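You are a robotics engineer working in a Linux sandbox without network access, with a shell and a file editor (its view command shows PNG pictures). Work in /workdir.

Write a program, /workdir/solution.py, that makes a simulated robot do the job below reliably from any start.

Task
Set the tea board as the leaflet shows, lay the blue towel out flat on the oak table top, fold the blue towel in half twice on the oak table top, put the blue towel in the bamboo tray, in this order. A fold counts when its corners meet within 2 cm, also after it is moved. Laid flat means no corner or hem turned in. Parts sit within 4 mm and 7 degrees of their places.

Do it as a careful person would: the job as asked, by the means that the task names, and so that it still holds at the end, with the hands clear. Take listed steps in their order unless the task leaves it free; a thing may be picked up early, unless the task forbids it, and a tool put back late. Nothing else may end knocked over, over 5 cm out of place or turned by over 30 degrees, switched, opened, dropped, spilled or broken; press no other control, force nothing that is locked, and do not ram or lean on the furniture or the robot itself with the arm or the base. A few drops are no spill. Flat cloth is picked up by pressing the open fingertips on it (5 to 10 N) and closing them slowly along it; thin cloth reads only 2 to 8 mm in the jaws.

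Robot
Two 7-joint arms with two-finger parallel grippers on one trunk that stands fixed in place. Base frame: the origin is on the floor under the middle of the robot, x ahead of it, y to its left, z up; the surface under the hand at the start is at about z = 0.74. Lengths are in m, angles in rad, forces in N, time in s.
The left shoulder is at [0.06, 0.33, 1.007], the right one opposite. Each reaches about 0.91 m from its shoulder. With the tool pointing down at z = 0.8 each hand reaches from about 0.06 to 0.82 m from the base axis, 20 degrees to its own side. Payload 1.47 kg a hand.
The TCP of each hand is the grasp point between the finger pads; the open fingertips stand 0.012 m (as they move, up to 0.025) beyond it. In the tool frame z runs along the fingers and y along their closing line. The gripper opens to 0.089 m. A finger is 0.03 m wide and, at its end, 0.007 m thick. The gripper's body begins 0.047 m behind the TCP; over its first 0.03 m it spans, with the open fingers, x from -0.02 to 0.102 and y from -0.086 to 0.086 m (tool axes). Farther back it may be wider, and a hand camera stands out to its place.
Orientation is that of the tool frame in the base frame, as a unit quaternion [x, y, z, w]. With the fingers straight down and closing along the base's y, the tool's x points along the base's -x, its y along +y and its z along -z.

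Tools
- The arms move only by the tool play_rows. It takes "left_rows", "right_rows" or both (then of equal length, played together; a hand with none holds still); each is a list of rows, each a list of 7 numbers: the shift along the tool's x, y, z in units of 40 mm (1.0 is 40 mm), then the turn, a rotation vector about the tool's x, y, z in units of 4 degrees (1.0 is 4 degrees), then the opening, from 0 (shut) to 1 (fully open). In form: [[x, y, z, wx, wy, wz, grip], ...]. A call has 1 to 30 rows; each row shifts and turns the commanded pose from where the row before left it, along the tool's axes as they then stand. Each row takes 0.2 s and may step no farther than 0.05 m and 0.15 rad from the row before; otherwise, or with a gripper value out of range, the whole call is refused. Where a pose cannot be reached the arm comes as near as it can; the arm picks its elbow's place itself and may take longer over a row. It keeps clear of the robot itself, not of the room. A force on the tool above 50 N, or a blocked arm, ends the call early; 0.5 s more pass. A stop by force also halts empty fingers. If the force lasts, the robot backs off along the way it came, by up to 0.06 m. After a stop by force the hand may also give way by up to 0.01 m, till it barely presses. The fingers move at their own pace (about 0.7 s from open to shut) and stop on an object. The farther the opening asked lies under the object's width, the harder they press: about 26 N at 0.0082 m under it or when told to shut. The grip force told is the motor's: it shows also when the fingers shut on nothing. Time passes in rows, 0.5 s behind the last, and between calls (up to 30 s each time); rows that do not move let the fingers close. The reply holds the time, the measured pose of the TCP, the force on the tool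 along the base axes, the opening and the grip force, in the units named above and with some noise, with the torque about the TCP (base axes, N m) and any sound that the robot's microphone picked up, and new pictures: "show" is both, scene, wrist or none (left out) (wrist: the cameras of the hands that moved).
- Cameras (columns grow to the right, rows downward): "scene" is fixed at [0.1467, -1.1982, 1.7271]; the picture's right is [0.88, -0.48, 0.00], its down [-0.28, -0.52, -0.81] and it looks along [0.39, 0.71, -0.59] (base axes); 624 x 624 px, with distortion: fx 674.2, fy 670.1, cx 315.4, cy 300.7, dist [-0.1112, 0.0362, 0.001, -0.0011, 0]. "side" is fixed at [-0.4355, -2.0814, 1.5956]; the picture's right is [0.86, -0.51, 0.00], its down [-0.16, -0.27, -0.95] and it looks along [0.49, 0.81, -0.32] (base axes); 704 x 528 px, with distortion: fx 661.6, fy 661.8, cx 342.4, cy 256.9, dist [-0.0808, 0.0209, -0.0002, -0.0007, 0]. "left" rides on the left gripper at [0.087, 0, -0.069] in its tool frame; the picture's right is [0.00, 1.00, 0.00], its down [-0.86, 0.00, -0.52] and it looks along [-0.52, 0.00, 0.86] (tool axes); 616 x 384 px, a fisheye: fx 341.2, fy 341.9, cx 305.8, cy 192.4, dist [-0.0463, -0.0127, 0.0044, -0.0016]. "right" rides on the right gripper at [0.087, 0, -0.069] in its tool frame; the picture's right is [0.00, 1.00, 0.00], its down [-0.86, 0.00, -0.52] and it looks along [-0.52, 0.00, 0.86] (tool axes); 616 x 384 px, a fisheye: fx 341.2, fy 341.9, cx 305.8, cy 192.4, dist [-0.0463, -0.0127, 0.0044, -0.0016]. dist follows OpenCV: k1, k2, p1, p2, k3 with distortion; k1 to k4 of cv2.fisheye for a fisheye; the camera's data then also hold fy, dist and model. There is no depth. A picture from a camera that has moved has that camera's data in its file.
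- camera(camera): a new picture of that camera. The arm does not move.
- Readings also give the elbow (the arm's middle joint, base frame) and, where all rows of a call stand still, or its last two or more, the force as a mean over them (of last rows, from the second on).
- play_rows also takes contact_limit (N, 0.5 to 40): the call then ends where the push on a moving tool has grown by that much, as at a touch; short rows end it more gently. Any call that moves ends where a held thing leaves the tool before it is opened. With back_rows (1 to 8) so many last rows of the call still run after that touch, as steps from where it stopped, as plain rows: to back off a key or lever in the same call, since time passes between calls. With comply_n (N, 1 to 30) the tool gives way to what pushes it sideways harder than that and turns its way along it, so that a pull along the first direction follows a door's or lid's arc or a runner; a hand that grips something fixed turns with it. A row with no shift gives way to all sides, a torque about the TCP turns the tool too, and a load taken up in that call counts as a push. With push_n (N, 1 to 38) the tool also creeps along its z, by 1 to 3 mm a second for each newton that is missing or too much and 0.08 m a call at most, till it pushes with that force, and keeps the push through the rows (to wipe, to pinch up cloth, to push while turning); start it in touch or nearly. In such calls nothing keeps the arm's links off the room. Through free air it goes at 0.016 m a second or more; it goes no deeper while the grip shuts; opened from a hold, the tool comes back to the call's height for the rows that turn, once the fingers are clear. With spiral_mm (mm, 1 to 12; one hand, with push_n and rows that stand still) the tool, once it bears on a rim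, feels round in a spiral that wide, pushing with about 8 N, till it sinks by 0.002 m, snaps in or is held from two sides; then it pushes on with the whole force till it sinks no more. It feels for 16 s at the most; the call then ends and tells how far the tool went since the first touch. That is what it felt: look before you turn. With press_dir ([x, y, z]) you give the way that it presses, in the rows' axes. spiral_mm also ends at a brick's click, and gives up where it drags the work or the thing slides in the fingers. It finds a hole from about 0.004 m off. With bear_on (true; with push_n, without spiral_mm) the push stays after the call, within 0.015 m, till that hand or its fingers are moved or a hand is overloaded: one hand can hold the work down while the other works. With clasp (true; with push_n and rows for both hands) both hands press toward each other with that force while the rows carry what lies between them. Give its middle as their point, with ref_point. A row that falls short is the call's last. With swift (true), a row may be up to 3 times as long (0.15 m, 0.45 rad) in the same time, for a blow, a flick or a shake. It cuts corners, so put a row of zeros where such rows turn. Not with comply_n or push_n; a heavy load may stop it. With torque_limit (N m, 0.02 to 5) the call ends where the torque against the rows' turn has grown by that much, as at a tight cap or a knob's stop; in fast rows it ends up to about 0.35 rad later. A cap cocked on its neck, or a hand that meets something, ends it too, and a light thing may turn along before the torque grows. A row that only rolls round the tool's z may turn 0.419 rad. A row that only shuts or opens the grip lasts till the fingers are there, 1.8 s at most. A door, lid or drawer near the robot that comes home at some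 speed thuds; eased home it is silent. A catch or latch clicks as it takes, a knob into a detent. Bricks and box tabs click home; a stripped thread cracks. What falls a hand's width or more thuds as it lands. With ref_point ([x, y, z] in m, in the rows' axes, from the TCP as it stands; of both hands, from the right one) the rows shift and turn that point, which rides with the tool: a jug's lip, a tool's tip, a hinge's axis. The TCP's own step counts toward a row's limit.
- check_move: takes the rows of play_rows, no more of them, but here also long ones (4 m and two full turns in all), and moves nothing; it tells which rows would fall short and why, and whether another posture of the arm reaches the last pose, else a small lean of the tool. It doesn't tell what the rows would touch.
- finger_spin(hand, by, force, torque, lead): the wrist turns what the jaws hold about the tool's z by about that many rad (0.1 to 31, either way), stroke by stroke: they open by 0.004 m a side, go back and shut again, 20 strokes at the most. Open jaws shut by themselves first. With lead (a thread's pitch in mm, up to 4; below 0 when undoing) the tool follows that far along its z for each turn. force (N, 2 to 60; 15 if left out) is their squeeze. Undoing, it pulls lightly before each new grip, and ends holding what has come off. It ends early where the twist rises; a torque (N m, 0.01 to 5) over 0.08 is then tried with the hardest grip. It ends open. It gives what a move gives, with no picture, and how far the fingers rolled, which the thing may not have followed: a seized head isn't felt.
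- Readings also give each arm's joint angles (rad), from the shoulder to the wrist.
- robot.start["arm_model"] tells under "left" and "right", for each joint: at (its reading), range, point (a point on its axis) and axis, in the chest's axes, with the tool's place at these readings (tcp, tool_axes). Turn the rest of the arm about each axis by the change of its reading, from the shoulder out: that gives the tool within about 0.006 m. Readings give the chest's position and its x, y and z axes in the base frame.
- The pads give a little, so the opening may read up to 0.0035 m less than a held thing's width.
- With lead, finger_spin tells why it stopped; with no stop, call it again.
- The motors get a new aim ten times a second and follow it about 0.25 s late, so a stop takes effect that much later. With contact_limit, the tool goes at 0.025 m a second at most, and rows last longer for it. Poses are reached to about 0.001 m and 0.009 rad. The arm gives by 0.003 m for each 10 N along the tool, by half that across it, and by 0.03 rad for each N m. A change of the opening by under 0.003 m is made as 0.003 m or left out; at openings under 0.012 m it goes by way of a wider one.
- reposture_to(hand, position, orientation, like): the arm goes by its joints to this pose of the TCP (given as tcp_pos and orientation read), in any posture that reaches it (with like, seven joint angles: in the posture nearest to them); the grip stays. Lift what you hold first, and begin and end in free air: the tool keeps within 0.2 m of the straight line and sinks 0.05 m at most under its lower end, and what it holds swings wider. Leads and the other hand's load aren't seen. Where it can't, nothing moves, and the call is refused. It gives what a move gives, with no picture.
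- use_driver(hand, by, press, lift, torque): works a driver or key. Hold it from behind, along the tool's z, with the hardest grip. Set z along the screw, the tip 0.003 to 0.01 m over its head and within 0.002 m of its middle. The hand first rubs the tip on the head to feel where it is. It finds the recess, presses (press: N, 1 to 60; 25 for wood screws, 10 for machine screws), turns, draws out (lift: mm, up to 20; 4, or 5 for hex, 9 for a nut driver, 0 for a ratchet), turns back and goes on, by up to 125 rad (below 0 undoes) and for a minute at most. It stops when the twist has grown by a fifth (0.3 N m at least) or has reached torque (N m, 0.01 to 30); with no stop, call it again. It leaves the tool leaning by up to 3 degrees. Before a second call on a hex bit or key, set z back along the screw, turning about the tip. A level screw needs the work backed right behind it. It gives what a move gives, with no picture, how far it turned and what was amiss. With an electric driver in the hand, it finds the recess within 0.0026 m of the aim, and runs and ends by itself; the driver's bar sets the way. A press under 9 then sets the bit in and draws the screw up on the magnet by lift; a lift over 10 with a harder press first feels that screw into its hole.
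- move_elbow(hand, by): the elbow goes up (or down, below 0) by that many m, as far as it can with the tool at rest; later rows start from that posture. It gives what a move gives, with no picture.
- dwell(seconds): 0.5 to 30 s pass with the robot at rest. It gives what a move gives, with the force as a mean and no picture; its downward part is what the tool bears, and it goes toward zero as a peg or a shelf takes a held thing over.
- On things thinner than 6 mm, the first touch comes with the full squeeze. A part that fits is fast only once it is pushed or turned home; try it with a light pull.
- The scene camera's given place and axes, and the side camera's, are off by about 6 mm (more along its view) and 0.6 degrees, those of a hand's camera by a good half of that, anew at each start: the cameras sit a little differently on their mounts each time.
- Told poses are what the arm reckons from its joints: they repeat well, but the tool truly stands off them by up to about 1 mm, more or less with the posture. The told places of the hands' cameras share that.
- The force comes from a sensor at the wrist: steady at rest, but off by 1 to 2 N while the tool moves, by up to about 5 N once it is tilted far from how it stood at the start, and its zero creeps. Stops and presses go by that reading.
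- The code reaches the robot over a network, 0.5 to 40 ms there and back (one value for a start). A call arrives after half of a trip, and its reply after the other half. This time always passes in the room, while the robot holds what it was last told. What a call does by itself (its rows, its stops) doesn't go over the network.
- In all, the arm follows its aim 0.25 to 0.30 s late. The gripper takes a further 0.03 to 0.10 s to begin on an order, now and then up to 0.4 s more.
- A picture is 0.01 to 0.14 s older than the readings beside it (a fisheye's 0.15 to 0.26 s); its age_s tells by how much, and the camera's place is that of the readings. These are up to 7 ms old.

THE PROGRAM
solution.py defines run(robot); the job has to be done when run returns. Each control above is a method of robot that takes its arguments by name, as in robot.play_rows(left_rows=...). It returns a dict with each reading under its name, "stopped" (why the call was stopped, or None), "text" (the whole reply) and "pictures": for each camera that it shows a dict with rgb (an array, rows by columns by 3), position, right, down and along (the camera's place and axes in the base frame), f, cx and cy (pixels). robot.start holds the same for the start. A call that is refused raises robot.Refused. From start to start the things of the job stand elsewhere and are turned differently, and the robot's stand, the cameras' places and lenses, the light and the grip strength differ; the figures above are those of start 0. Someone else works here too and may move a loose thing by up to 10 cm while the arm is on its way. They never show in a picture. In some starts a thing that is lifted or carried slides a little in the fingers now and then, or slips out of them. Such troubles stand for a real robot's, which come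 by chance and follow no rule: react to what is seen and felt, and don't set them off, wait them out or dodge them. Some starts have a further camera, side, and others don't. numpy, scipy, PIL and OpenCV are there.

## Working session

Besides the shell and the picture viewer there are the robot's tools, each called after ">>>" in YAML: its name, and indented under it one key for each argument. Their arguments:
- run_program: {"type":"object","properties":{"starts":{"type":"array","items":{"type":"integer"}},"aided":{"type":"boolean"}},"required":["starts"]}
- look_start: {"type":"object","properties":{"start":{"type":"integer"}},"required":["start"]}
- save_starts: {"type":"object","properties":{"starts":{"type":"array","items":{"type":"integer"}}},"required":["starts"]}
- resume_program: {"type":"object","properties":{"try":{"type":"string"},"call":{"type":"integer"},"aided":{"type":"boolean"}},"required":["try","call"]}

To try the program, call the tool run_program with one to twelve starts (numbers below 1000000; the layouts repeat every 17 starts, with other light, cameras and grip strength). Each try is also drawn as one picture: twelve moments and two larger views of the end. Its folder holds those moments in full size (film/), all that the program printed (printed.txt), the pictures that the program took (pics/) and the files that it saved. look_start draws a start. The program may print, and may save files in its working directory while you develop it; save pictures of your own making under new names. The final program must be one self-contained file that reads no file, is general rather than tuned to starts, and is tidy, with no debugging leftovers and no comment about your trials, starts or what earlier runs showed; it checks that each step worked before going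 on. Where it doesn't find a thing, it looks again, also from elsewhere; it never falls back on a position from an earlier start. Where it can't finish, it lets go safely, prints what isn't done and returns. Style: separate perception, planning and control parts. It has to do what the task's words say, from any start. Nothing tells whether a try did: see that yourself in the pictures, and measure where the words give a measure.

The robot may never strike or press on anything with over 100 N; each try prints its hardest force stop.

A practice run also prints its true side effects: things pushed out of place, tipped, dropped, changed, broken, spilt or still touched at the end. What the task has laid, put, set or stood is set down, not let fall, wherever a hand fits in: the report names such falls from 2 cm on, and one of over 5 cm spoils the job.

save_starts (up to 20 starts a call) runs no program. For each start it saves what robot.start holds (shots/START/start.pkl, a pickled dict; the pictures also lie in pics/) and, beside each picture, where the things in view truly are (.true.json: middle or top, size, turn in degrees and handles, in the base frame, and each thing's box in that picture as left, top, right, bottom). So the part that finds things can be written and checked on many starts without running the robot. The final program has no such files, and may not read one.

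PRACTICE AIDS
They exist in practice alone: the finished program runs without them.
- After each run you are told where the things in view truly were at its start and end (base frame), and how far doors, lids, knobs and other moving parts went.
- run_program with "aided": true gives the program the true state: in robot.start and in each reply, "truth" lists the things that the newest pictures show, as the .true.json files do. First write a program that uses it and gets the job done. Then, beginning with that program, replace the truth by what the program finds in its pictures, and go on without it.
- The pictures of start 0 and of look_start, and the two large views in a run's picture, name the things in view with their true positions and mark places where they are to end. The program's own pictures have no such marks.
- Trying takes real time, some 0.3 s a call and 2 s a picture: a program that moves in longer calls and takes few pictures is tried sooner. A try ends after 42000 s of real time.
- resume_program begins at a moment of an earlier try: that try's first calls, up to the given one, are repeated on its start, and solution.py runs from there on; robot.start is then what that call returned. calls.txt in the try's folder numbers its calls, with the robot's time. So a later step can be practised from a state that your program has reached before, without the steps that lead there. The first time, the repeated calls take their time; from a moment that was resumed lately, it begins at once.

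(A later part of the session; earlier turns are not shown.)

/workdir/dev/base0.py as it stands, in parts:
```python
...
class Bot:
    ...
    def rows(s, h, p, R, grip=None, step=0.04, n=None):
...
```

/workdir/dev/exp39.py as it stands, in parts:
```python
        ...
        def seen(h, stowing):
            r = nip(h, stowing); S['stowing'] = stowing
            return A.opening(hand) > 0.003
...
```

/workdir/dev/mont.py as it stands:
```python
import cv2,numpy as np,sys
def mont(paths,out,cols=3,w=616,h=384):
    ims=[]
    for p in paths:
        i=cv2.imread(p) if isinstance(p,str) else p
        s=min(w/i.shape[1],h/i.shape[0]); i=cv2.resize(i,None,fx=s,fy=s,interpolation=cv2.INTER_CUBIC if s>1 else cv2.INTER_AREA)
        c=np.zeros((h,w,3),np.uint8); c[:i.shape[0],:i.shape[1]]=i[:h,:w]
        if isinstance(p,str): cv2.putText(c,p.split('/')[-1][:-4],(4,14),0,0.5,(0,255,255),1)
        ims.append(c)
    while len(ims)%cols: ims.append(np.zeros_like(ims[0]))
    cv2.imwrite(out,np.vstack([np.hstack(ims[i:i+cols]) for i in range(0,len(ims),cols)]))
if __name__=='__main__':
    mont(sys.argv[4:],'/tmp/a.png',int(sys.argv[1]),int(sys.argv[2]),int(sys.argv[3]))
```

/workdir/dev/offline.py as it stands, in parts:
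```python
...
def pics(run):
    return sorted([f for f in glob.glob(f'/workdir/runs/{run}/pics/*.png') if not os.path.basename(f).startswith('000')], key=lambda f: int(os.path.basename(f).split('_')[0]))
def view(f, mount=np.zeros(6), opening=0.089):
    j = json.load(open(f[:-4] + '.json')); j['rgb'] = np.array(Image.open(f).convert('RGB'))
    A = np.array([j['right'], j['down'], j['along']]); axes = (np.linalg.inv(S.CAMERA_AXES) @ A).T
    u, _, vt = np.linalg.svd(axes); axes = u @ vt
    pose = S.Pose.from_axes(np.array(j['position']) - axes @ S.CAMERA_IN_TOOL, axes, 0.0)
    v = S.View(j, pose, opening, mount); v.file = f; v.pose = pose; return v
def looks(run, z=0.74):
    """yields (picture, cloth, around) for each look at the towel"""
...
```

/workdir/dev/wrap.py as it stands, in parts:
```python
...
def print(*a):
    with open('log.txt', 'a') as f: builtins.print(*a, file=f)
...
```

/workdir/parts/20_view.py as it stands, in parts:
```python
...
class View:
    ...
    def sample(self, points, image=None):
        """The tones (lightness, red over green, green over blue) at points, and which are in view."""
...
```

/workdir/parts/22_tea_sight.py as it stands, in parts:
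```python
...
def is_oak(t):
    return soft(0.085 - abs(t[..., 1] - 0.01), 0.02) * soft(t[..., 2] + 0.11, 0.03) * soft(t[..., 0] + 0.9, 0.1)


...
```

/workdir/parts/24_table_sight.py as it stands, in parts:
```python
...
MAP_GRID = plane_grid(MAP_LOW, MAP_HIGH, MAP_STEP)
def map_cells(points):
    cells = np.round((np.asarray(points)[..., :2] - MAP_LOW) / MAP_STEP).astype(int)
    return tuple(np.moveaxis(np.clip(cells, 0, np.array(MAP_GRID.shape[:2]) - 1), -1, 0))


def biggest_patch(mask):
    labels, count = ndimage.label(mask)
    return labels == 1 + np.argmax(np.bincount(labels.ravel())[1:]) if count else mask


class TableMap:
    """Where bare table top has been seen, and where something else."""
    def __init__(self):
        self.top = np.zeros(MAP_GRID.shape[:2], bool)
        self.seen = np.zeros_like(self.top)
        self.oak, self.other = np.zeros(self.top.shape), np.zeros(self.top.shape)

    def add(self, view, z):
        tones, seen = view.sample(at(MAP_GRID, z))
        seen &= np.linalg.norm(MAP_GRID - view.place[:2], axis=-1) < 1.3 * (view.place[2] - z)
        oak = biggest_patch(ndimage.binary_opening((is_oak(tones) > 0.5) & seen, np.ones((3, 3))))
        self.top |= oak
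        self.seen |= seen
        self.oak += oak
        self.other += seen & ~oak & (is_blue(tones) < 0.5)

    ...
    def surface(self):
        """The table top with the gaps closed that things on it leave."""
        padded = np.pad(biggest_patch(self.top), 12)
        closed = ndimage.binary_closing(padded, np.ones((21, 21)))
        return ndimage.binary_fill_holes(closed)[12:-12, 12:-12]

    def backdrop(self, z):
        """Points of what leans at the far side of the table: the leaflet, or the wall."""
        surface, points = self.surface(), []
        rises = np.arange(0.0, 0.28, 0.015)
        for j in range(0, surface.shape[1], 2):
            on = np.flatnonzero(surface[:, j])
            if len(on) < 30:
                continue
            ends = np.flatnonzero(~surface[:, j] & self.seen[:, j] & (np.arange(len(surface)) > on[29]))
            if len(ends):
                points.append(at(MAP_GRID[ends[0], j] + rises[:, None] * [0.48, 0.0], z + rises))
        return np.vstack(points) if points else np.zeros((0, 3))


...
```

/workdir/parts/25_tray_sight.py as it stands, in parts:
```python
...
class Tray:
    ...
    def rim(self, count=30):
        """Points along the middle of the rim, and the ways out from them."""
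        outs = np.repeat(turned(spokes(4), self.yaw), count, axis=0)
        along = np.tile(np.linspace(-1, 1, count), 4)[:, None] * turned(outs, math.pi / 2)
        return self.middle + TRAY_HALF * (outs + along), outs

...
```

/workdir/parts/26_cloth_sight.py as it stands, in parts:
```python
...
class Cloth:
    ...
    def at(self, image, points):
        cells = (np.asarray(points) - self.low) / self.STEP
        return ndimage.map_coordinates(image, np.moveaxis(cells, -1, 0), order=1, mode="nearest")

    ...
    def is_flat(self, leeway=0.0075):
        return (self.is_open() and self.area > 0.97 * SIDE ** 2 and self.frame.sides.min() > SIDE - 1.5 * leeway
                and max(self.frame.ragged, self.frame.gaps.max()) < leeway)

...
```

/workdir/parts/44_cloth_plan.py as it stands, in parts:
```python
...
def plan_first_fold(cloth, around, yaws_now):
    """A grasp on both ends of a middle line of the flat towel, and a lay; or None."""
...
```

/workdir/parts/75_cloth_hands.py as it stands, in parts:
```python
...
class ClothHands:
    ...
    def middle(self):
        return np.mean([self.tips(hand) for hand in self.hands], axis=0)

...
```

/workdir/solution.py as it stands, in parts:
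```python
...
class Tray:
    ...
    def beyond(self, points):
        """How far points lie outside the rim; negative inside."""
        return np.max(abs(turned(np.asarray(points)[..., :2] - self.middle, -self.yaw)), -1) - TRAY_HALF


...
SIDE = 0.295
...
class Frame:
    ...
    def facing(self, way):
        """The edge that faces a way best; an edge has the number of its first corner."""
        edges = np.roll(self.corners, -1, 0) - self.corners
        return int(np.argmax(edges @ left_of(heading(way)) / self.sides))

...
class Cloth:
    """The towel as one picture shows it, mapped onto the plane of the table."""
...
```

```bash
cd /workdir; cat dev/flips.py | head -30; python3 dev/flips.py 047 050 2>&1 | cut -c1-200 | tail -40; grep -h "FREE =" runs/047_start2256/solution.py runs/050_start2649/solution.py; python3 dev/nips.py 047 050 2>&1 | cut -c1-160 | tail -30
```

```text
"""second folds: places of the corners along the way, from the far end as measured"""
import sys, glob, re, json, numpy as np
def C(l): return np.array(json.loads(l[l.rindex('[['):]))
for run in sys.argv[1:]:
  for d in sorted(glob.glob(f'/workdir/runs/{run}_start*')):
    st = 0
    for l in open(d + '/log.txt'):
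        if l.startswith(('LOOK', 'FOLD1')) and '[[' in l and st < 2: C0 = C(l)
        if 'come_to_scoop True' in l:
            f = {k: float(v) for k, v in re.findall(r'(far|over|last_lean|way)=(?:np.float64\()?([-\d.]+)', l)}
            foot = np.array([float(x) for x in re.search(r'array\(\[(.*?)\]', l).group(1).split(',')]); w = np.array([np.cos(f['way']), np.sin(f['way'])]); st = 1
            s = lambda X: 1000 * ((X[:, :2] - foot) @ w + f['far'])
        if l.startswith('    scoop'): sc = re.search(r': ([\d.]+)', l).group(1)
        if l.startswith('   SNAP 2scoop') and '[[' in l: C1 = C(l)
        if l.startswith('    turn_over') and st == 1 and '[[' in l: C2 = C(l); st = 2
        if l.startswith('LOOK') and st == 2 and '[[' in l: C3 = C(l); st = 3
        if l.startswith('FOLD2') and st == 3:
            C4 = C(l); st = 4; o = np.argsort(s(C0)); lo, hi = o[:2], o[2:]
            p = lambda X, i: '%3.0f %3.0f' % tuple(s(X)[i])
            z = lambda X, i: '%2.0f %2.0f' % tuple(1000 * (X[i, 2] - .74))
            print(d[-13:-10], d[-4:], 'ov %2.0f len %3.0f ln %.1f sc %.1f' % (1000 * f['over'], 1000 * (f['far'] + f['over']), f['last_lean'], 1000 * float(sc)), '| low', p(C0, lo), '>', p(C3, lo), '| high0', p(C0, hi), 'bit', p(C1, hi), 'held', p(C2, hi), 'z', z(C2, hi), 'free', p(C3, hi), 'z', z(C3, hi), '| o %3.0f' % (s(C3)[lo].mean() - s(C3)[hi].mean()), end=' ')
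        elif l.startswith('    nip') and st == 4: print(l.split()[1][0], re.search(r': ([\d.]+)', l).group(1)); st = 0
        elif l.startswith('LAY') and st == 4: print(); st = 0
        elif l.startswith('FOLD2'): st = 0
047 2256 ov 25 len 291 ln 0.7 sc 2.7 | low   0   1 >   0   2 | high0 283 288 bit 285 291 held  -1  -6 z 20 24 free  -2  -9 z 12 13 | o   7 T 0.0043
047 2256 ov 26 len 291 ln 0.7 sc 2.7 | low   0   4 >   0   3 | high0 281 287 bit 284 289 held   0 -11 z 21 13 free  -2 -11 z 10  8 | o   8 T 0.0049
047 2292 ov 19 len 287 ln 0.7 sc 2.4 | low  -5  27 >  -5  10 | high0 283 285 bit 286 289 held  -2  -6 z 20 22 free  -2  -6 z 12 11 | o   7 F 0.0099
047 2292 ov 19 len 290 ln 0.7 sc 2.4 | low  -6   2 >  -6   1 | high0 267 275 bit 279 286 held  -8  -3 z  1 13 free  -9  -2 z  1 12 | o   3 F 0.0068
047 2310 ov 21 len 288 ln 0.7 sc 2.9 | low   3   4 >   2   3 | high0 287 290 bit 292 293 held -10  -6 z 25 33 free -16 -14 z 14 14 | o  18 T 0.0043
047 2328 ov 22 len 287 ln 0.7 sc 2.7 | low  -2   3 >  -2   2 | high0 282 284 bit 284 286 held  -4  -6 z 21 22 free  -9  -9 z  9 10 | o   9 T 0.0043
047 2328 ov 23 len 286 ln 0.7 sc 9.2 | low  -0   1 >  -0   1 | high0 286 287 bit 291 291 held  18 -13 z 50 20 free -12 -15 z 14 10 | o  14 T 0.0049
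047 2346 ov 24 len 287 ln 0.4 sc 2.9 | low   1   6 >   1   5 | high0 285 289 bit 287 291 held  -0  -4 z 28 30 free  -9 -16 z 10  4 | o  16 T 0.0055
047 2400 ov 25 len 291 ln 0.6 sc 2.9 | low   1   4 >   1   4 | high0 274 280 bit 278 284 held  -2  -9 z 17 23 free  -6 -14 z  9 11 | o  13 T 0.0044
047 2419 ov 19 len 285 ln 0.7 sc 2.4 | low  -5   4 >  -5  -1 | high0 276 284 bit 278 289 held   2 -10 z 17 21 free   1 -13 z 10 12 | o   3 T 0.0044
047 2438 ov 23 len 291 ln 0.7 sc 2.9 | low  -0   7 >   5   9 | high0 287 290 bit 292 299 held  -5  -8 z 30 33 free -10 -13 z 10  8 | o  18 T 0.0043
047 2457 ov 18 len 284 ln 0.7 sc 11.2 | low  -2   3 >  -2   3 | high0 280 286 bit 285 291 held 129 -14 z 19 30 free 129 -16 z 19 23 | o -56 
050 2486 ov 19 len 286 ln 0.7 sc 2.7 | low   2   6 >   2   3 | high0 287 288 bit 293 294 held   0  -7 z 27 22 free  -4  -9 z 16 17 | o   9 T 0.0043
050 2505 ov 22 len 291 ln 0.7 sc 3.2 | low  -1   1 >  -2  -1 | high0 285 286 bit 290 291 held   3   6 z 22 26 free   1   4 z 11 13 | o  -4 F 0.0064
050 2505 ov 27 len 292 ln 0.7 sc 3.5 | low  -2   0 >   1   3 | high0 278 288 bit 281 290 held  10   1 z 11 12 free  11   3 z 10  8 | o  -5 F 0.0131
050 2524 ov 22 len 289 ln 0.7 sc 2.9 | low   2   3 >   2   3 | high0 284 288 bit 292 292 held   8  -3 z 30 22 free  -1  -7 z 18  9 | o   7 T 0.0058
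050 2543 ov 20 len 288 ln 0.7 sc 2.7 | low   3   4 >   3   4 | high0 282 286 bit 289 294 held   5   3 z 23 25 free   2  -0 z 19 19 | o   2 T 0.0044
050 2561 ov 20 len 288 ln 0.7 sc 2.9 | low  -1  33 >  -0  33 | high0 266 272 bit 277 286 held  12   5 z 12 14 free  16  11 z  5  4 | o   3 
050 2580 ov 13 len 280 ln 0.6 sc 2.7 | low  -0   1 >  -1   1 | high0 278 278 bit 289 288 held   1  -1 z 26 22 free  -4  -5 z 15 14 | o   5 T 0.0048
050 2580 ov 24 len 290 ln 0.7 sc 3.2 | low  -0   1 >  -0   2 | high0 289 291 bit 293 294 held  -0   2 z 23 24 free  -3  -0 z 11 11 | o   3 F 0.0063
050 2586 ov 22 len 286 ln 0.7 sc 2.8 | low  -1   6 >  -1   5 | high0 283 284 bit 283 285 held   3  -4 z 13 16 free   3  -5 z  5  5 | o   3 F 0.0112
050 2602 ov 29 len 283 ln 0.7 sc 3.6 | low   1   4 >   6   9 | high0 283 285 bit 275 279 held  56  43 z 24 25 free   5  -7 z 13  9 | o   8 T 0.0048
050 2627 ov 21 len 288 ln 0.7 sc 2.9 | low   0   6 >  -1   5 | high0 285 285 bit 288 288 held  -1   2 z 15 17 free  -2   2 z  7  8 | o   2 F 0.0112
050 2649 ov 20 len 285 ln 0.7 sc 2.8 | low   1   3 >   1   2 | high0 280 283 bit 284 285 held  10   7 z 24 28 free   3   4 z 15 16 | o  -2 F 0.0125
050 2652 ov 20 len 287 ln 0.5 sc 2.8 | low   1   7 >  -0   5 | high0 280 288 bit 282 290 held   9  -0 z 20 29 free   4  -9 z  6  5 | o   5 T 0.0044
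050 2652 ov 24 len 290 ln 0.5 sc 2.8 | low   2   5 >   0   4 | high0 280 287 bit 283 291 held  13  -1 z 19 28 free  12  -4 z 13 19 | o  -2 F 0.0024
050 2685 ov 23 len 289 ln 0.7 sc 2.7 | low  -3   0 >  -3   0 | high0 283 286 bit 286 289 held  21   1 z 34 24 free   6  -2 z 20 16 | o  -4 T 0.0035
050 2685 ov 22 len 289 ln 0.7 sc 2.7 | low   2   3 >   1   3 | high0 284 285 bit 289 290 held   2   3 z 21 23 free  -1  -0 z 13 15 | o   3 F 0.0015
047_start2256 T op 0.0043 ff 28 F [0.0, -0.2, 2.7] dt 3.3 touch z 0.7740 stop end z 0.7667 | top 0.758 0.757 czmax 0.749 nose-low 141 nose-high 148 over 25 lean
047_start2256 T op 0.0049 ff 28 F [-0.3, 0.5, 3.0] dt 3.2 touch z 0.7742 stop end z 0.7668 | top 0.758 0.758 czmax 0.747 nose-low 141 nose-high 149 over 26 lean
047_start2292 F op 0.0099 ff 26 F [-1.5, 1.2, 5.1] dt 3.2 touch z 0.7740 stop end z 0.7687 | top 0.760 0.758 czmax 0.748 nose-low 140 nose-high 147 over 19 lean
047_start2292 F op 0.0068 ff 12 F [-0.8, -0.3, -0.7] dt 7.9 touch z 0.7743 stop end z 0.7670 | top 0.771 0.771 czmax 0.748 nose-low 146 nose-high 144 over 19 le
047_start2310 T op 0.0043 ff 24 F [0.7, -0.4, 0.9] dt 3.0 touch z 0.7739 stop end z 0.7668 | top 0.758 0.758 czmax 0.750 nose-low 132 nose-high 154 over 21 lean
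047_start2328 T op 0.0043 ff 28 F [0.3, 0.5, 0.8] dt 3.2 touch z 0.7738 stop end z 0.7669 | top 0.759 0.759 czmax 0.749 nose-low 139 nose-high 148 over 22 lean 
047_start2328 T op 0.0049 ff 18 F [-0.2, 0.2, 2.7] dt 3.2 touch z 0.7741 stop end z 0.7670 | top 0.760 0.758 czmax 0.751 nose-low 135 nose-high 149 over 23 lean
047_start2346 T op 0.0055 ff 6 F [0.0, 0.2, -0.3] dt 7.8 touch z 0.7740 stop end z 0.7665 | top 0.759 0.759 czmax 0.747 nose-low 131 nose-high 149 over 24 lean 
047_start2400 T op 0.0044 ff 27 F [-0.2, 0.3, 0.8] dt 3.3 touch z 0.7736 stop end z 0.7665 | top 0.762 0.759 czmax 0.747 nose-low 137 nose-high 149 over 25 lean
047_start2419 T op 0.0044 ff 28 F [-0.4, -0.8, 3.0] dt 3.3 touch z 0.7743 stop end z 0.7670 | top 0.763 0.763 czmax 0.751 nose-low 144 nose-high 148 over 19 lea
047_start2438 T op 0.0043 ff 28 F [0.0, 0.3, 1.9] dt 3.3 touch z 0.7737 stop end z 0.7665 | top 0.759 0.758 czmax 0.747 nose-low 135 nose-high 155 over 23 lean 
050_start2486 T op 0.0043 ff 26 F [-0.6, 0.0, 3.4] dt 3.3 touch z 0.7737 stop end z 0.7666 | top 0.760 0.760 czmax 0.754 nose-low 143 nose-high 152 over 19 lean
050_start2505 F op 0.0064 ff 13 F [0.1, 0.7, 7.2] dt 8.0 touch z 0.7739 stop end z 0.7696 | top 0.765 0.765 czmax 0.753 nose-low 149 nose-high 145 over 22 lean 
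050_start2505 F op 0.0131 ff 18 F [0.7, 0.2, 4.2] dt 3.3 touch z 0.7739 stop end z 0.7681 | top 0.762 0.763 czmax 0.748 nose-low 147 nose-high 142 over 27 lean 
050_start2524 T op 0.0058 ff 6 F [0.0, -0.2, 1.9] dt 7.8 touch z 0.7745 stop end z 0.7673 | top 0.760 0.760 czmax 0.756 nose-low 143 nose-high 149 over 22 lean 
050_start2543 T op 0.0044 ff 20 F [-0.4, -0.6, 3.3] dt 3.3 touch z 0.7736 stop end z 0.7667 | top 0.759 0.759 czmax 0.754 nose-low 144 nose-high 147 over 20 lea
050_start2580 T op 0.0048 ff 20 F [-0.8, -0.5, 3.0] dt 3.1 touch z 0.7735 stop end z 0.7668 | top 0.757 0.758 czmax 0.752 nose-low 146 nose-high 151 over 13 lea
050_start2580 F op 0.0063 ff 16 F [-0.3, 1.3, 6.4] dt 3.1 touch z 0.7735 stop end z 0.7691 | top 0.756 0.755 czmax 0.749 nose-low 149 nose-high 151 over 24 lean
050_start2586 F op 0.0112 ff 23 F [0.6, 1.2, 4.5] dt 3.3 touch z 0.7743 stop end z 0.7683 | top 0.764 0.764 czmax 0.745 nose-low 146 nose-high 148 over 22 lean 
050_start2602 T op 0.0048 ff 4 F [-0.9, 0.9, 1.2] dt 7.9 touch z 0.7743 stop end z 0.7673 | top 0.763 0.762 czmax 0.749 nose-low 141 nose-high 150 over 29 lean 
050_start2627 F op 0.0112 ff 21 F [-0.9, -0.1, 3.9] dt 3.1 touch z 0.7745 stop end z 0.7680 | top 0.755 0.755 czmax 0.750 nose-low 144 nose-high 146 over 21 lea
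050_start2649 F op 0.0125 ff 28 F [-0.3, 0.1, 4.5] dt 3.1 touch z 0.7744 stop end z 0.7685 | top 0.757 0.756 czmax 0.755 nose-low 144 nose-high 142 over 20 lean
050_start2652 T op 0.0044 ff 17 F [-0.2, -0.5, 2.1] dt 3.1 touch z 0.7739 stop end z 0.7672 | top 0.760 0.760 czmax 0.746 nose-low 141 nose-high 146 over 20 lea
050_start2652 F op 0.0024 ff 10 F [-0.6, 1.3, 4.4] dt 7.8 touch z 0.7740 stop end z 0.7687 | top 0.763 0.758 czmax 0.753 nose-low 140 nose-high 146 over 24 lean
050_start2685 T op 0.0035 ff 28 F [0.4, 1.1, 4.9] dt 3.3 touch z 0.7739 stop end z 0.7683 | top 0.760 0.755 czmax 0.754 nose-low 147 nose-high 144 over 23 lean 
050_start2685 F op 0.0015 ff 28 F [0.0, 1.1, 1.7] dt 4.3 touch z 0.7738 stop end z 0.7663 | top 0.771 0.771 czmax 0.751 nose-low 147 nose-high 149 over 22 lean 
```

```bash
cd /workdir; for f in runs/047_start2256/solution.py runs/050_start2649/solution.py parts/44_cloth_plan.py; do echo $f; sed -n '/^class Flip/,/def fitted/p' $f | grep -E "SPAN|HELD|FREE|ARC =|end =|BEYOND|SHORT" | cut -c1-170; done; cat > /tmp/v.py <<'E'
import sys; sys.path.insert(0, '/workdir/dev')
from offline import *
from sol import *
import pickle
for s in sys.argv[1:]:
    run = '054_start' + s; rows = []; F = pics(run)
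    for f, c, around in looks(run):
        if c is None or not around: continue
        n = int(os.path.basename(f).split('_')[0])
        if c.frame and 0.22 < c.area / SIDE ** 2 < 0.3 and rows and rows[-1] == 'half' and around.tray.beyond(c.middle) > 0:
            c2 = Cloth(c.view, 0.746, c.middle); e = c2.frame.facing(math.pi / 2); S_ = np.roll(c2.frame.sides, -e)
            print(s, n, 'across %.0f %.0f along %.0f %.0f' % tuple(1000 * S_[[0, 2, 1, 3]]), 'rag %.0f' % (1000 * c2.frame.ragged), 'gaps', np.round(1000 * c2.frame.gaps), flush=True)
        rows.append('half' if c.frame and 0.47 < c.area / SIDE ** 2 < 0.56 else '')
E
(python3 /tmp/v.py 5001 5002 5003 5009 5011 > /tmp/u1.txt 2>&1) & (python3 /tmp/v.py 5004 5005 5006 5007 5008 5010 > /tmp/u2.txt 2>&1); wait; cat /tmp/u1.txt /tmp/u2.txt
```

```text
runs/047_start2256/solution.py
    ARC = ((0.234, 0.065), (0.197, 0.1), (0.145, 0.115), (0.088, 0.105), (0.036, 0.07), (0.007, 0.037), (0.0, 0.019))
        end = self.over - 0.009 - self.far - self.OVERSHOOT
runs/050_start2649/solution.py
    HELD = 0.003                        # of the end, beyond the fingertips
    ARC = ((0.234, 0.065), (0.197, 0.1), (0.145, 0.115), (0.088, 0.105), (0.036, 0.07), (0.007, 0.037), (0.0, 0.019))
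        end = self.over - self.HELD - self.far
parts/44_cloth_plan.py
    SPAN = 0.288                        # from end to end, as it lies over the wall
    FREE = 0.009                        # of the end past the wall, what stays outside the jaws
    ARC = ((0.234, 0.065), (0.197, 0.1), (0.145, 0.115), (0.088, 0.105), (0.036, 0.07), (0.007, 0.037), (0.0, 0.019))
        end = (self.over + self.SPAN - self.far) / 2 - self.FREE - self.far
5001 221 across 146 145 along 151 150 rag 3 gaps [3. 6. 2. 2.]
5002 507 across 145 150 along 149 150 rag 5 gaps [7. 3. 2. 4.]
5003 256 across 143 151 along 154 151 rag 7 gaps [11.  1.  2.  2.]
5003 457 across 145 146 along 154 148 rag 4 gaps [5. 3. 2. 7.]
5009 261 across 148 146 along 150 150 rag 5 gaps [3. 3. 2. 4.]
5011 265 across 146 149 along 148 150 rag 6 gaps [8. 3. 2. 4.]
5004 263 across 146 152 along 150 146 rag 5 gaps [7. 2. 3. 2.]
5004 369 across 151 145 along 150 148 rag 5 gaps [2. 4. 5. 7.]
5004 580 across 147 147 along 155 149 rag 5 gaps [8. 4. 1. 7.]
5005 249 across 145 147 along 155 151 rag 5 gaps [4. 4. 2. 8.]
5005 459 across 145 147 along 150 150 rag 4 gaps [1. 4. 1. 4.]
5006 264 across 149 156 along 151 147 rag 10 gaps [ 4. 15.  2.  2.]
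5006 773 across 151 145 along 152 150 rag 5 gaps [7. 8. 2. 3.]
5007 325 across 149 144 along 148 144 rag 3 gaps [5. 3. 2. 3.]
5007 537 across 149 148 along 147 152 rag 5 gaps [7. 3. 3. 4.]
5008 234 across 146 149 along 150 151 rag 5 gaps [4. 7. 2. 2.]
5008 937 across 147 142 along 148 149 rag 3 gaps [4. 2. 2. 4.]
5010 284 across 149 142 along 148 152 rag 3 gaps [5. 2. 3. 4.]
```

```bash
cd /workdir; cp -r parts old/parts_054; python3 - <<'E'
import re
def sub(path, a, b):
    s = open(path).read(); assert s.count(a) == 1, (path, a, s.count(a)); open(path, 'w').write(s.replace(a, b))
p = 'parts/24_table_sight.py'
sub(p, """        self.seen = np.zeros_like(self.top)
""", """        self.seen, self.foreign = np.zeros_like(self.top), np.zeros_like(self.top)
""")
sub(p, """        oak = biggest_patch(ndimage.binary_opening((is_oak(tones) > 0.5) & seen, np.ones((3, 3))))
        self.top |= oak
        self.seen |= seen
""", """        wooden = (is_oak(tones) > 0.5) & seen
        oak = biggest_patch(ndimage.binary_opening(wooden, np.ones((3, 3))))
        self.top |= oak
        self.seen |= seen
        self.foreign |= seen & ~wooden
""")
sub(p, "~surface[:, j] & self.seen[:, j] &", "~surface[:, j] & self.foreign[:, j] &")
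E
cat > /tmp/m.py <<'E'
import sys; sys.path.insert(0, '/workdir/dev')
import offline
from offline import *
import sol, cv2
from sol import *
from mont import mont
T = []
old = sol.TableMap.__init__
def init(self): old(self); T.append(self)
sol.TableMap.__init__ = init
ims = []
for s in sys.argv[2:]:
    for f, c, around in looks('054_start' + s):
        if c is None or not around or not c.is_flat(): continue
        t = T[-1]; im = np.zeros(t.top.shape + (3,), np.uint8); im[t.seen] = 60; im[t.foreign] = (0, 0, 120); im[t.surface()] = (90, 150, 90); im[t.top] = (140, 200, 140)
        b = t.backdrop(0.74); im[map_cells(b[b[:, 2] < 0.741])] = (255, 255, 255); im[map_cells(around.tray.rim()[0])] = (255, 0, 0)
        plan = plan_first_fold(c, around, {'left': 0.0, 'right': 0.0})
        im = cv2.resize(im[::-1, ::-1], None, fx=2, fy=2, interpolation=0); cv2.putText(im, s + (' ok' if plan else ' NONE'), (4, 16), 0, 0.6, (0, 255, 255), 2); ims.append(im)
        print(s, os.path.basename(f), plan and (round(plan[0].merit, 4), round(plan[1].merit, 3)), 'tray', around.tray.middle.round(3), flush=True); break
mont(ims, sys.argv[1], 3, 642, 382)
E
(python3 /tmp/m.py /tmp/m1.png 5001 5002 5003 5004 5005 5012 > /tmp/u1.txt 2>&1) & (python3 /tmp/m.py /tmp/m2.png 5006 5007 5008 5009 5010 5011 > /tmp/u2.txt 2>&1); wait; cat /tmp/u1.txt /tmp/u2.txt; python3 -c "
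import cv2, numpy as np
cv2.imwrite('/tmp/a.png', np.vstack([cv2.imread('/tmp/m1.png'), cv2.imread('/tmp/m2.png')]))"
```

```text
5002 211_right.png (np.float64(0.0023), np.float64(0.028)) tray [0.363 0.361]
5003 229_right.png (np.float64(0.0098), np.float64(0.015)) tray [0.331 0.41 ]
5004 233_right.png (np.float64(0.0022), np.float64(0.028)) tray [0.383 0.364]
5005 221_right.png (np.float64(0.0024), np.float64(0.028)) tray [0.381 0.359]
5012 187_right.png None tray [0.38 0.36]
5006 236_right.png (np.float64(0.0021), np.float64(0.026)) tray [0.38 0.26]
5007 299_right.png (np.float64(0.0019), np.float64(0.028)) tray [0.38 0.41]
5008 207_right.png (np.float64(0.0023), np.float64(0.028)) tray [0.38  0.362]
5009 230_right.png (np.float64(0.0025), np.float64(0.028)) tray [0.329 0.312]
5010 257_right.png (np.float64(0.0021), np.float64(0.028)) tray [0.381 0.36 ]
5011 237_right.png (np.float64(0.0024), np.float64(0.024)) tray [0.48  0.311]
```

View /tmp/a.png

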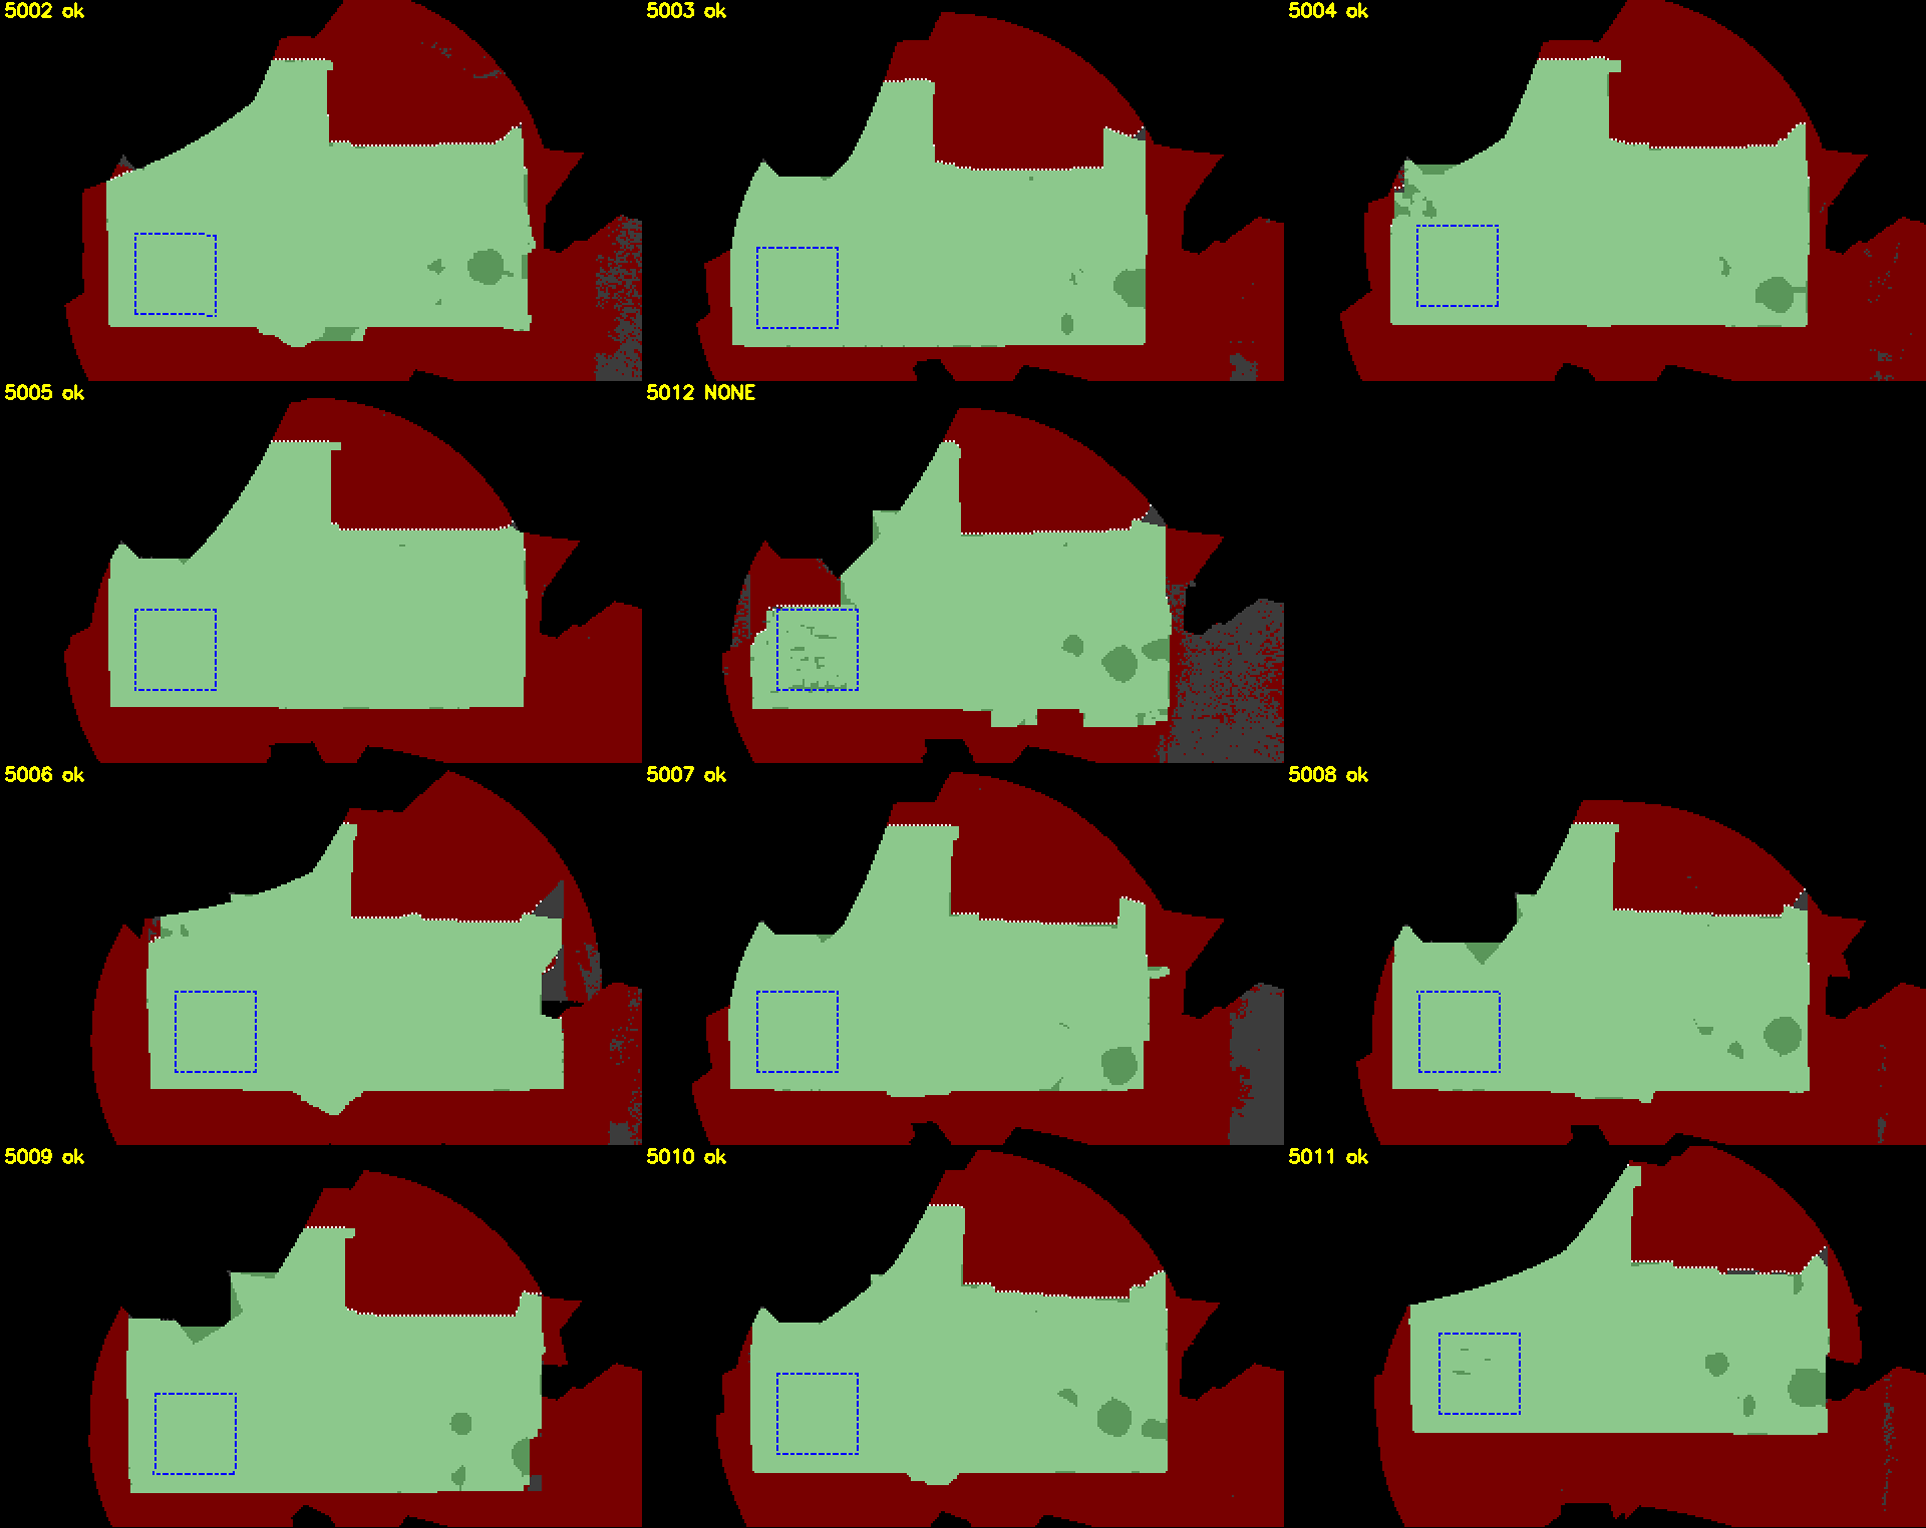

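```bash
cd /workdir; grep -n "def is_oak" -B1 -A8 parts/*.py | cut -d- -f3- ; cat parts/20_view.py | sed -n 1,72p; cat > /tmp/m.py <<'E'
import sys; sys.path.insert(0, '/workdir/dev')
from offline import *
from sol import *
from mont import mont
ims = []
for n in (187,):
    v = view(glob.glob(f'/workdir/runs/054_start5012/pics/{n:03d}_*.png')[0])
    tones, seen = v.sample(at(MAP_GRID, 0.74))
    for p in ((0.55, 0.38), (0.52, 0.3), (0.55, 0.1), (0.3, -0.15), (0.38, 0.36), (0.6, 0.15), (0.25, 0.3), (0.55, 0.45)):
        print(p, tones[map_cells(np.array(p))].round(3), seen[map_cells(np.array(p))])
    ims.append(cv2.imread(v.file))
    im = np.zeros(seen.shape + (3,), np.uint8); im[seen] = (0, 0, 120); im[seen & (is_oak(tones) > 0.5)] = (140, 200, 140); ims.append(cv2.resize(im[::-1, ::-1], None, fx=2, fy=2, interpolation=0))
mont(ims, '/tmp/a.png', 2, 924, 576)
E
python3 /tmp/m.py
```

```text
parts/22_tea_sight.py:28:def is_oak(t):
    return soft(0.085 - abs(t[..., 1] - 0.01), 0.02) * soft(t[..., 2] + 0.11, 0.03) * soft(t[..., 0] + 0.9, 0.1)


@dataclass(frozen=True, eq=False)
class Kind:
    """A round part. Rims are (radius, height, change of tone outward); bands are
    (inner radius, outer radius, colour test, weight) at the first rim's height."""
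    name: str

# ---------------------------------------------------------------- perception: pictures

class View:
    """One picture of a hand camera, with its lens model and colours relative to the oak."""

    def __init__(self, picture, pose, opening, mount):
        self.told_axes, self.told_place = CAMERA_AXES @ pose.axes.T, pose.p + pose.axes @ CAMERA_IN_TOOL
        self.focal = np.array([picture["f"], picture.get("fy", picture["f"])])
        self.middle = np.array([picture["cx"], picture["cy"]])
        self.lens = np.array(picture["dist"], float)
        self.remount(mount)
        self.rgb = np.asarray(picture["rgb"], np.float32)
        self.clear = self._clear_of_fingers(opening)
        logs = np.log(cv2.GaussianBlur(self.rgb, (0, 0), 0.6) + 6)
        tones = np.dstack([logs[..., 1], logs[..., 0] - logs[..., 1], logs[..., 1] - logs[..., 2]])
        self.tones = (tones - self._oak_tone(tones)).astype(np.float32)

    def remount(self, mount):
        """Corrects the told place by a shift and a turn along the camera's own axes."""
        self.place = self.told_place + mount[:3] @ self.told_axes
        self.axes = Rotation.from_rotvec(mount[3:]).as_matrix() @ self.told_axes

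    def project(self, points):
        return self._through_lens((np.asarray(points, float) - self.place) @ self.axes.T)

    def sample(self, points, image=None):
        """The tones (lightness, red over green, green over blue) at points, and which are in view."""
        pixels = self.project(points).astype(np.float32)
        shape = pixels.shape[:-1]
        grid = pixels.reshape(-1, shape[-1] if shape else 1, 2)
        image = self.tones if image is None else image
        values = cv2.remap(image, grid, None, cv2.INTER_LINEAR, borderMode=cv2.BORDER_REPLICATE)
        seen = cv2.remap(self.clear, grid, None, cv2.INTER_NEAREST)
        return values.reshape(shape + image.shape[2:]), seen.reshape(shape) > 0

    def slide_to(self, points, z):
        """Moves points along their lines of sight to the height z."""
        rays = np.asarray(points, float) - self.place
        return self.place + rays * ((z - self.place[2]) / rays[..., 2])[..., None]

    def _through_lens(self, q):
        r = np.maximum(np.hypot(q[..., 0], q[..., 1]), 1e-9)
        angle = np.minimum(np.arctan2(r, q[..., 2]), 1.4)
        bent = angle * np.polyval([*self.lens[3::-1], 1.0], angle * angle)
        return q[..., :2] * (bent / r)[..., None] * self.focal + self.middle

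    def _clear_of_fingers(self, opening):
        height, width = self.rgb.shape[:2]
        clear = np.zeros((height, width), np.uint8)
        clear[2:-2, 2:-2] = 1
        rows, columns = np.mgrid[:height, :width]
        clear[np.hypot(columns - self.middle[0], rows - self.middle[1]) > 335] = 0
        tip = finger_reach(opening)
        for side in (-1, 1):
            for thick, low, high in ((0.009, tip + 0.002, tip - 0.03), (0.013, tip - 0.012, tip - 0.04),
                                     (0.03, tip - 0.032, tip - 0.07)):
                corners = np.array(list(itertools.product(
                    (-0.017, 0.018), side * (opening / 2 + np.array([-0.002, thick])), (low, high))))
                pixels = self._through_lens((corners - CAMERA_IN_TOOL) @ CAMERA_AXES.T)
                cv2.fillConvexPoly(clear, cv2.convexHull(np.round(pixels).astype(np.int32)), 0)
        return clear

    def _oak_tone(self, tones):
        """The commonest strongly yellow-brown tone of the picture."""
        usable = tones[self.clear > 0][::7]
        warm = usable[(usable[:, 1] + usable[:, 2] > 0.3) & (usable[:, 2] > 0.5 * usable[:, 1])
                      & (usable[:, 1] > 0)]
        warm = warm if len(warm) > 100 else usable
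        warm = warm[warm[:, 0] >= np.percentile(warm[:, 0], 30)]
        return np.median(warm[warm[:, 2] >= np.percentile(warm[:, 2], 30)], axis=0)

(0.55, 0.38) [ 0.36  -0.104 -0.17 ] False
(0.52, 0.3) [ 0.326 -0.08  -0.143] False
(0.55, 0.1) [ 0.055 -0.246 -0.429] True
(0.3, -0.15) [-0.039  0.005  0.004] True
(0.38, 0.36) [ 0.457 -0.078  0.005] True
(0.6, 0.15) [-0.041  0.033 -0.005] True
(0.25, 0.3) [ 0.398 -0.049 -0.046] True
(0.55, 0.45) [ 0.255 -0.062  0.048] False
```

View /tmp/a.png

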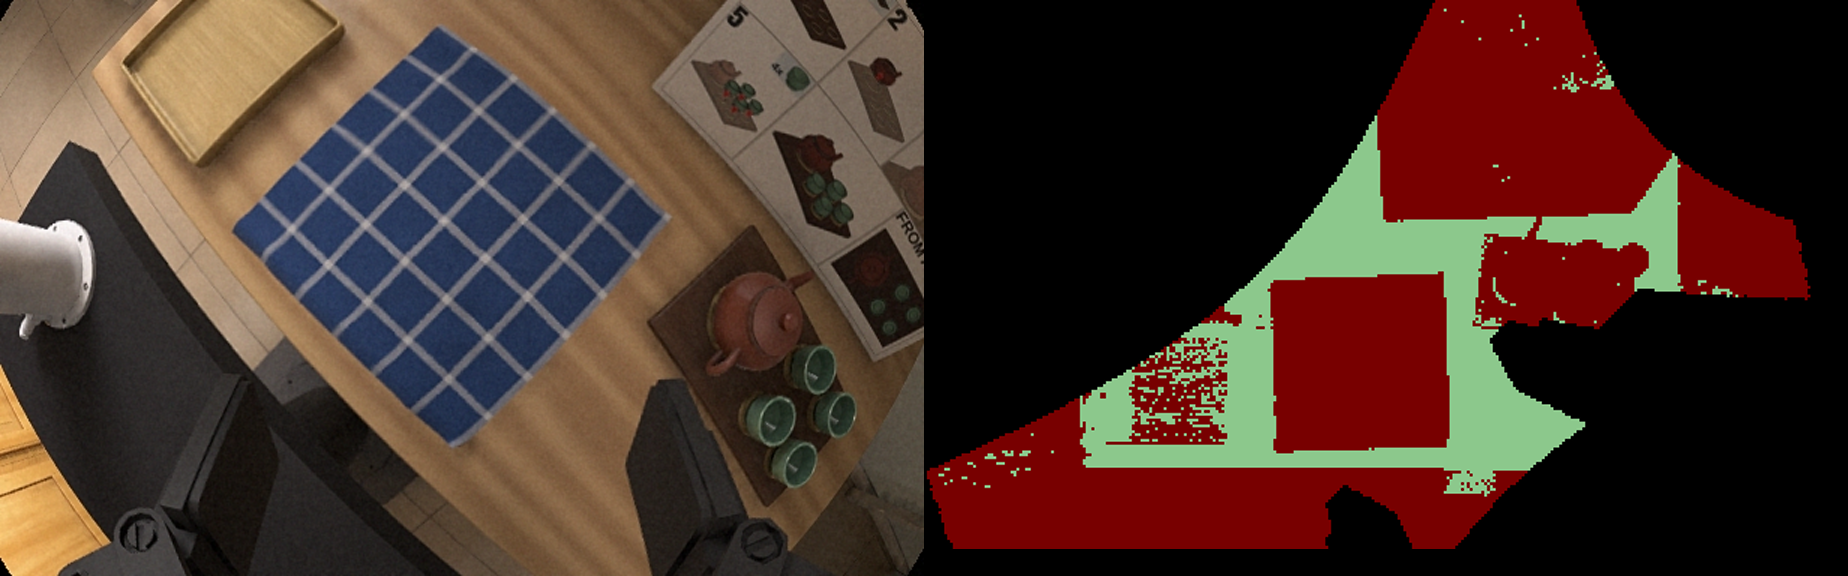

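```bash
cd /workdir; python3 - <<'E'
def sub(path, a, b):
    s = open(path).read(); assert s.count(a) == 1, (path, a, s.count(a)); open(path, 'w').write(s.replace(a, b))
p = 'parts/24_table_sight.py'
sub(p, "self.seen, self.foreign = np.zeros_like(self.top), np.zeros_like(self.top)", "self.seen, self.grey = np.zeros_like(self.top), np.zeros_like(self.top)")
sub(p, """        wooden = (is_oak(tones) > 0.5) & seen
        oak = biggest_patch(ndimage.binary_opening(wooden, np.ones((3, 3))))
""", """        oak = biggest_patch(ndimage.binary_opening((is_oak(tones) > 0.5) & seen, np.ones((3, 3))))
""")
sub(p, "        self.foreign |= seen & ~wooden\n", "        self.grey |= seen & (tones[..., 2] < -0.2 - 0.2 * tones[..., 0].clip(0))     # paler than oak with a sheen on it\n")
sub(p, "self.foreign[:, j]", "self.grey[:, j]")
E
cat > /tmp/m.py <<'E'
import sys; sys.path.insert(0, '/workdir/dev')
import offline
from offline import *
import sol, cv2
from sol import *
from mont import mont
T = []
old = sol.TableMap.__init__
def init(self): old(self); T.append(self)
sol.TableMap.__init__ = init
ims = []
for s in sys.argv[2:]:
    for f, c, around in looks('054_start' + s):
        if c is None or not around or not c.is_flat(0.009): continue
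        t = T[-1]; im = np.zeros(t.top.shape + (3,), np.uint8); im[t.seen] = 60; im[t.grey] = (0, 0, 120); im[t.surface()] = (90, 150, 90); im[t.top] = (140, 200, 140)
        b = t.backdrop(0.74); im[map_cells(b[b[:, 2] < 0.741])] = (255, 255, 255); im[map_cells(around.tray.rim()[0])] = (255, 0, 0)
        plan = plan_first_fold(c, around, {'left': 0.0, 'right': 0.0})
        im = cv2.resize(im[::-1, ::-1], None, fx=2, fy=2, interpolation=0); cv2.putText(im, s + (' ok' if plan else ' NONE'), (4, 16), 0, 0.6, (0, 255, 255), 2); ims.append(im)
        print(s, os.path.basename(f), plan and (round(plan[0].merit, 4), round(plan[1].merit, 3)), 'tray', around.tray.middle.round(3), flush=True); break
mont(ims, sys.argv[1], 3, 642, 382)
E
(python3 /tmp/m.py /tmp/m1.png 5001 5002 5003 5004 5005 5012 > /tmp/u1.txt 2>&1) & (python3 /tmp/m.py /tmp/m2.png 5006 5007 5008 5009 5010 5011 > /tmp/u2.txt 2>&1); wait; cat /tmp/u1.txt /tmp/u2.txt; python3 -c "
import cv2, numpy as np
cv2.imwrite('/tmp/a.png', np.vstack([cv2.imread('/tmp/m1.png'), cv2.imread('/tmp/m2.png')]))"
```

```text
5002 211_right.png (np.float64(0.0023), np.float64(0.028)) tray [0.363 0.361]
5003 229_right.png (np.float64(0.0098), np.float64(0.015)) tray [0.331 0.41 ]
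5004 233_right.png (np.float64(0.0022), np.float64(0.028)) tray [0.383 0.364]
5005 221_right.png (np.float64(0.0024), np.float64(0.028)) tray [0.381 0.359]
5012 187_right.png (np.float64(0.0021), np.float64(0.028)) tray [0.38 0.36]
5006 227_right.png (np.float64(0.0021), np.float64(0.026)) tray [0.38 0.26]
5007 268_right.png (np.float64(0.0024), np.float64(0.028)) tray [0.38 0.41]
5008 207_right.png (np.float64(0.0023), np.float64(0.028)) tray [0.38  0.362]
5009 208_right.png (np.float64(0.0026), np.float64(0.028)) tray [0.329 0.312]
5010 250_right.png (np.float64(0.0016), np.float64(0.028)) tray [0.381 0.36 ]
5011 237_right.png (np.float64(0.0024), np.float64(0.024)) tray [0.48  0.311]
```

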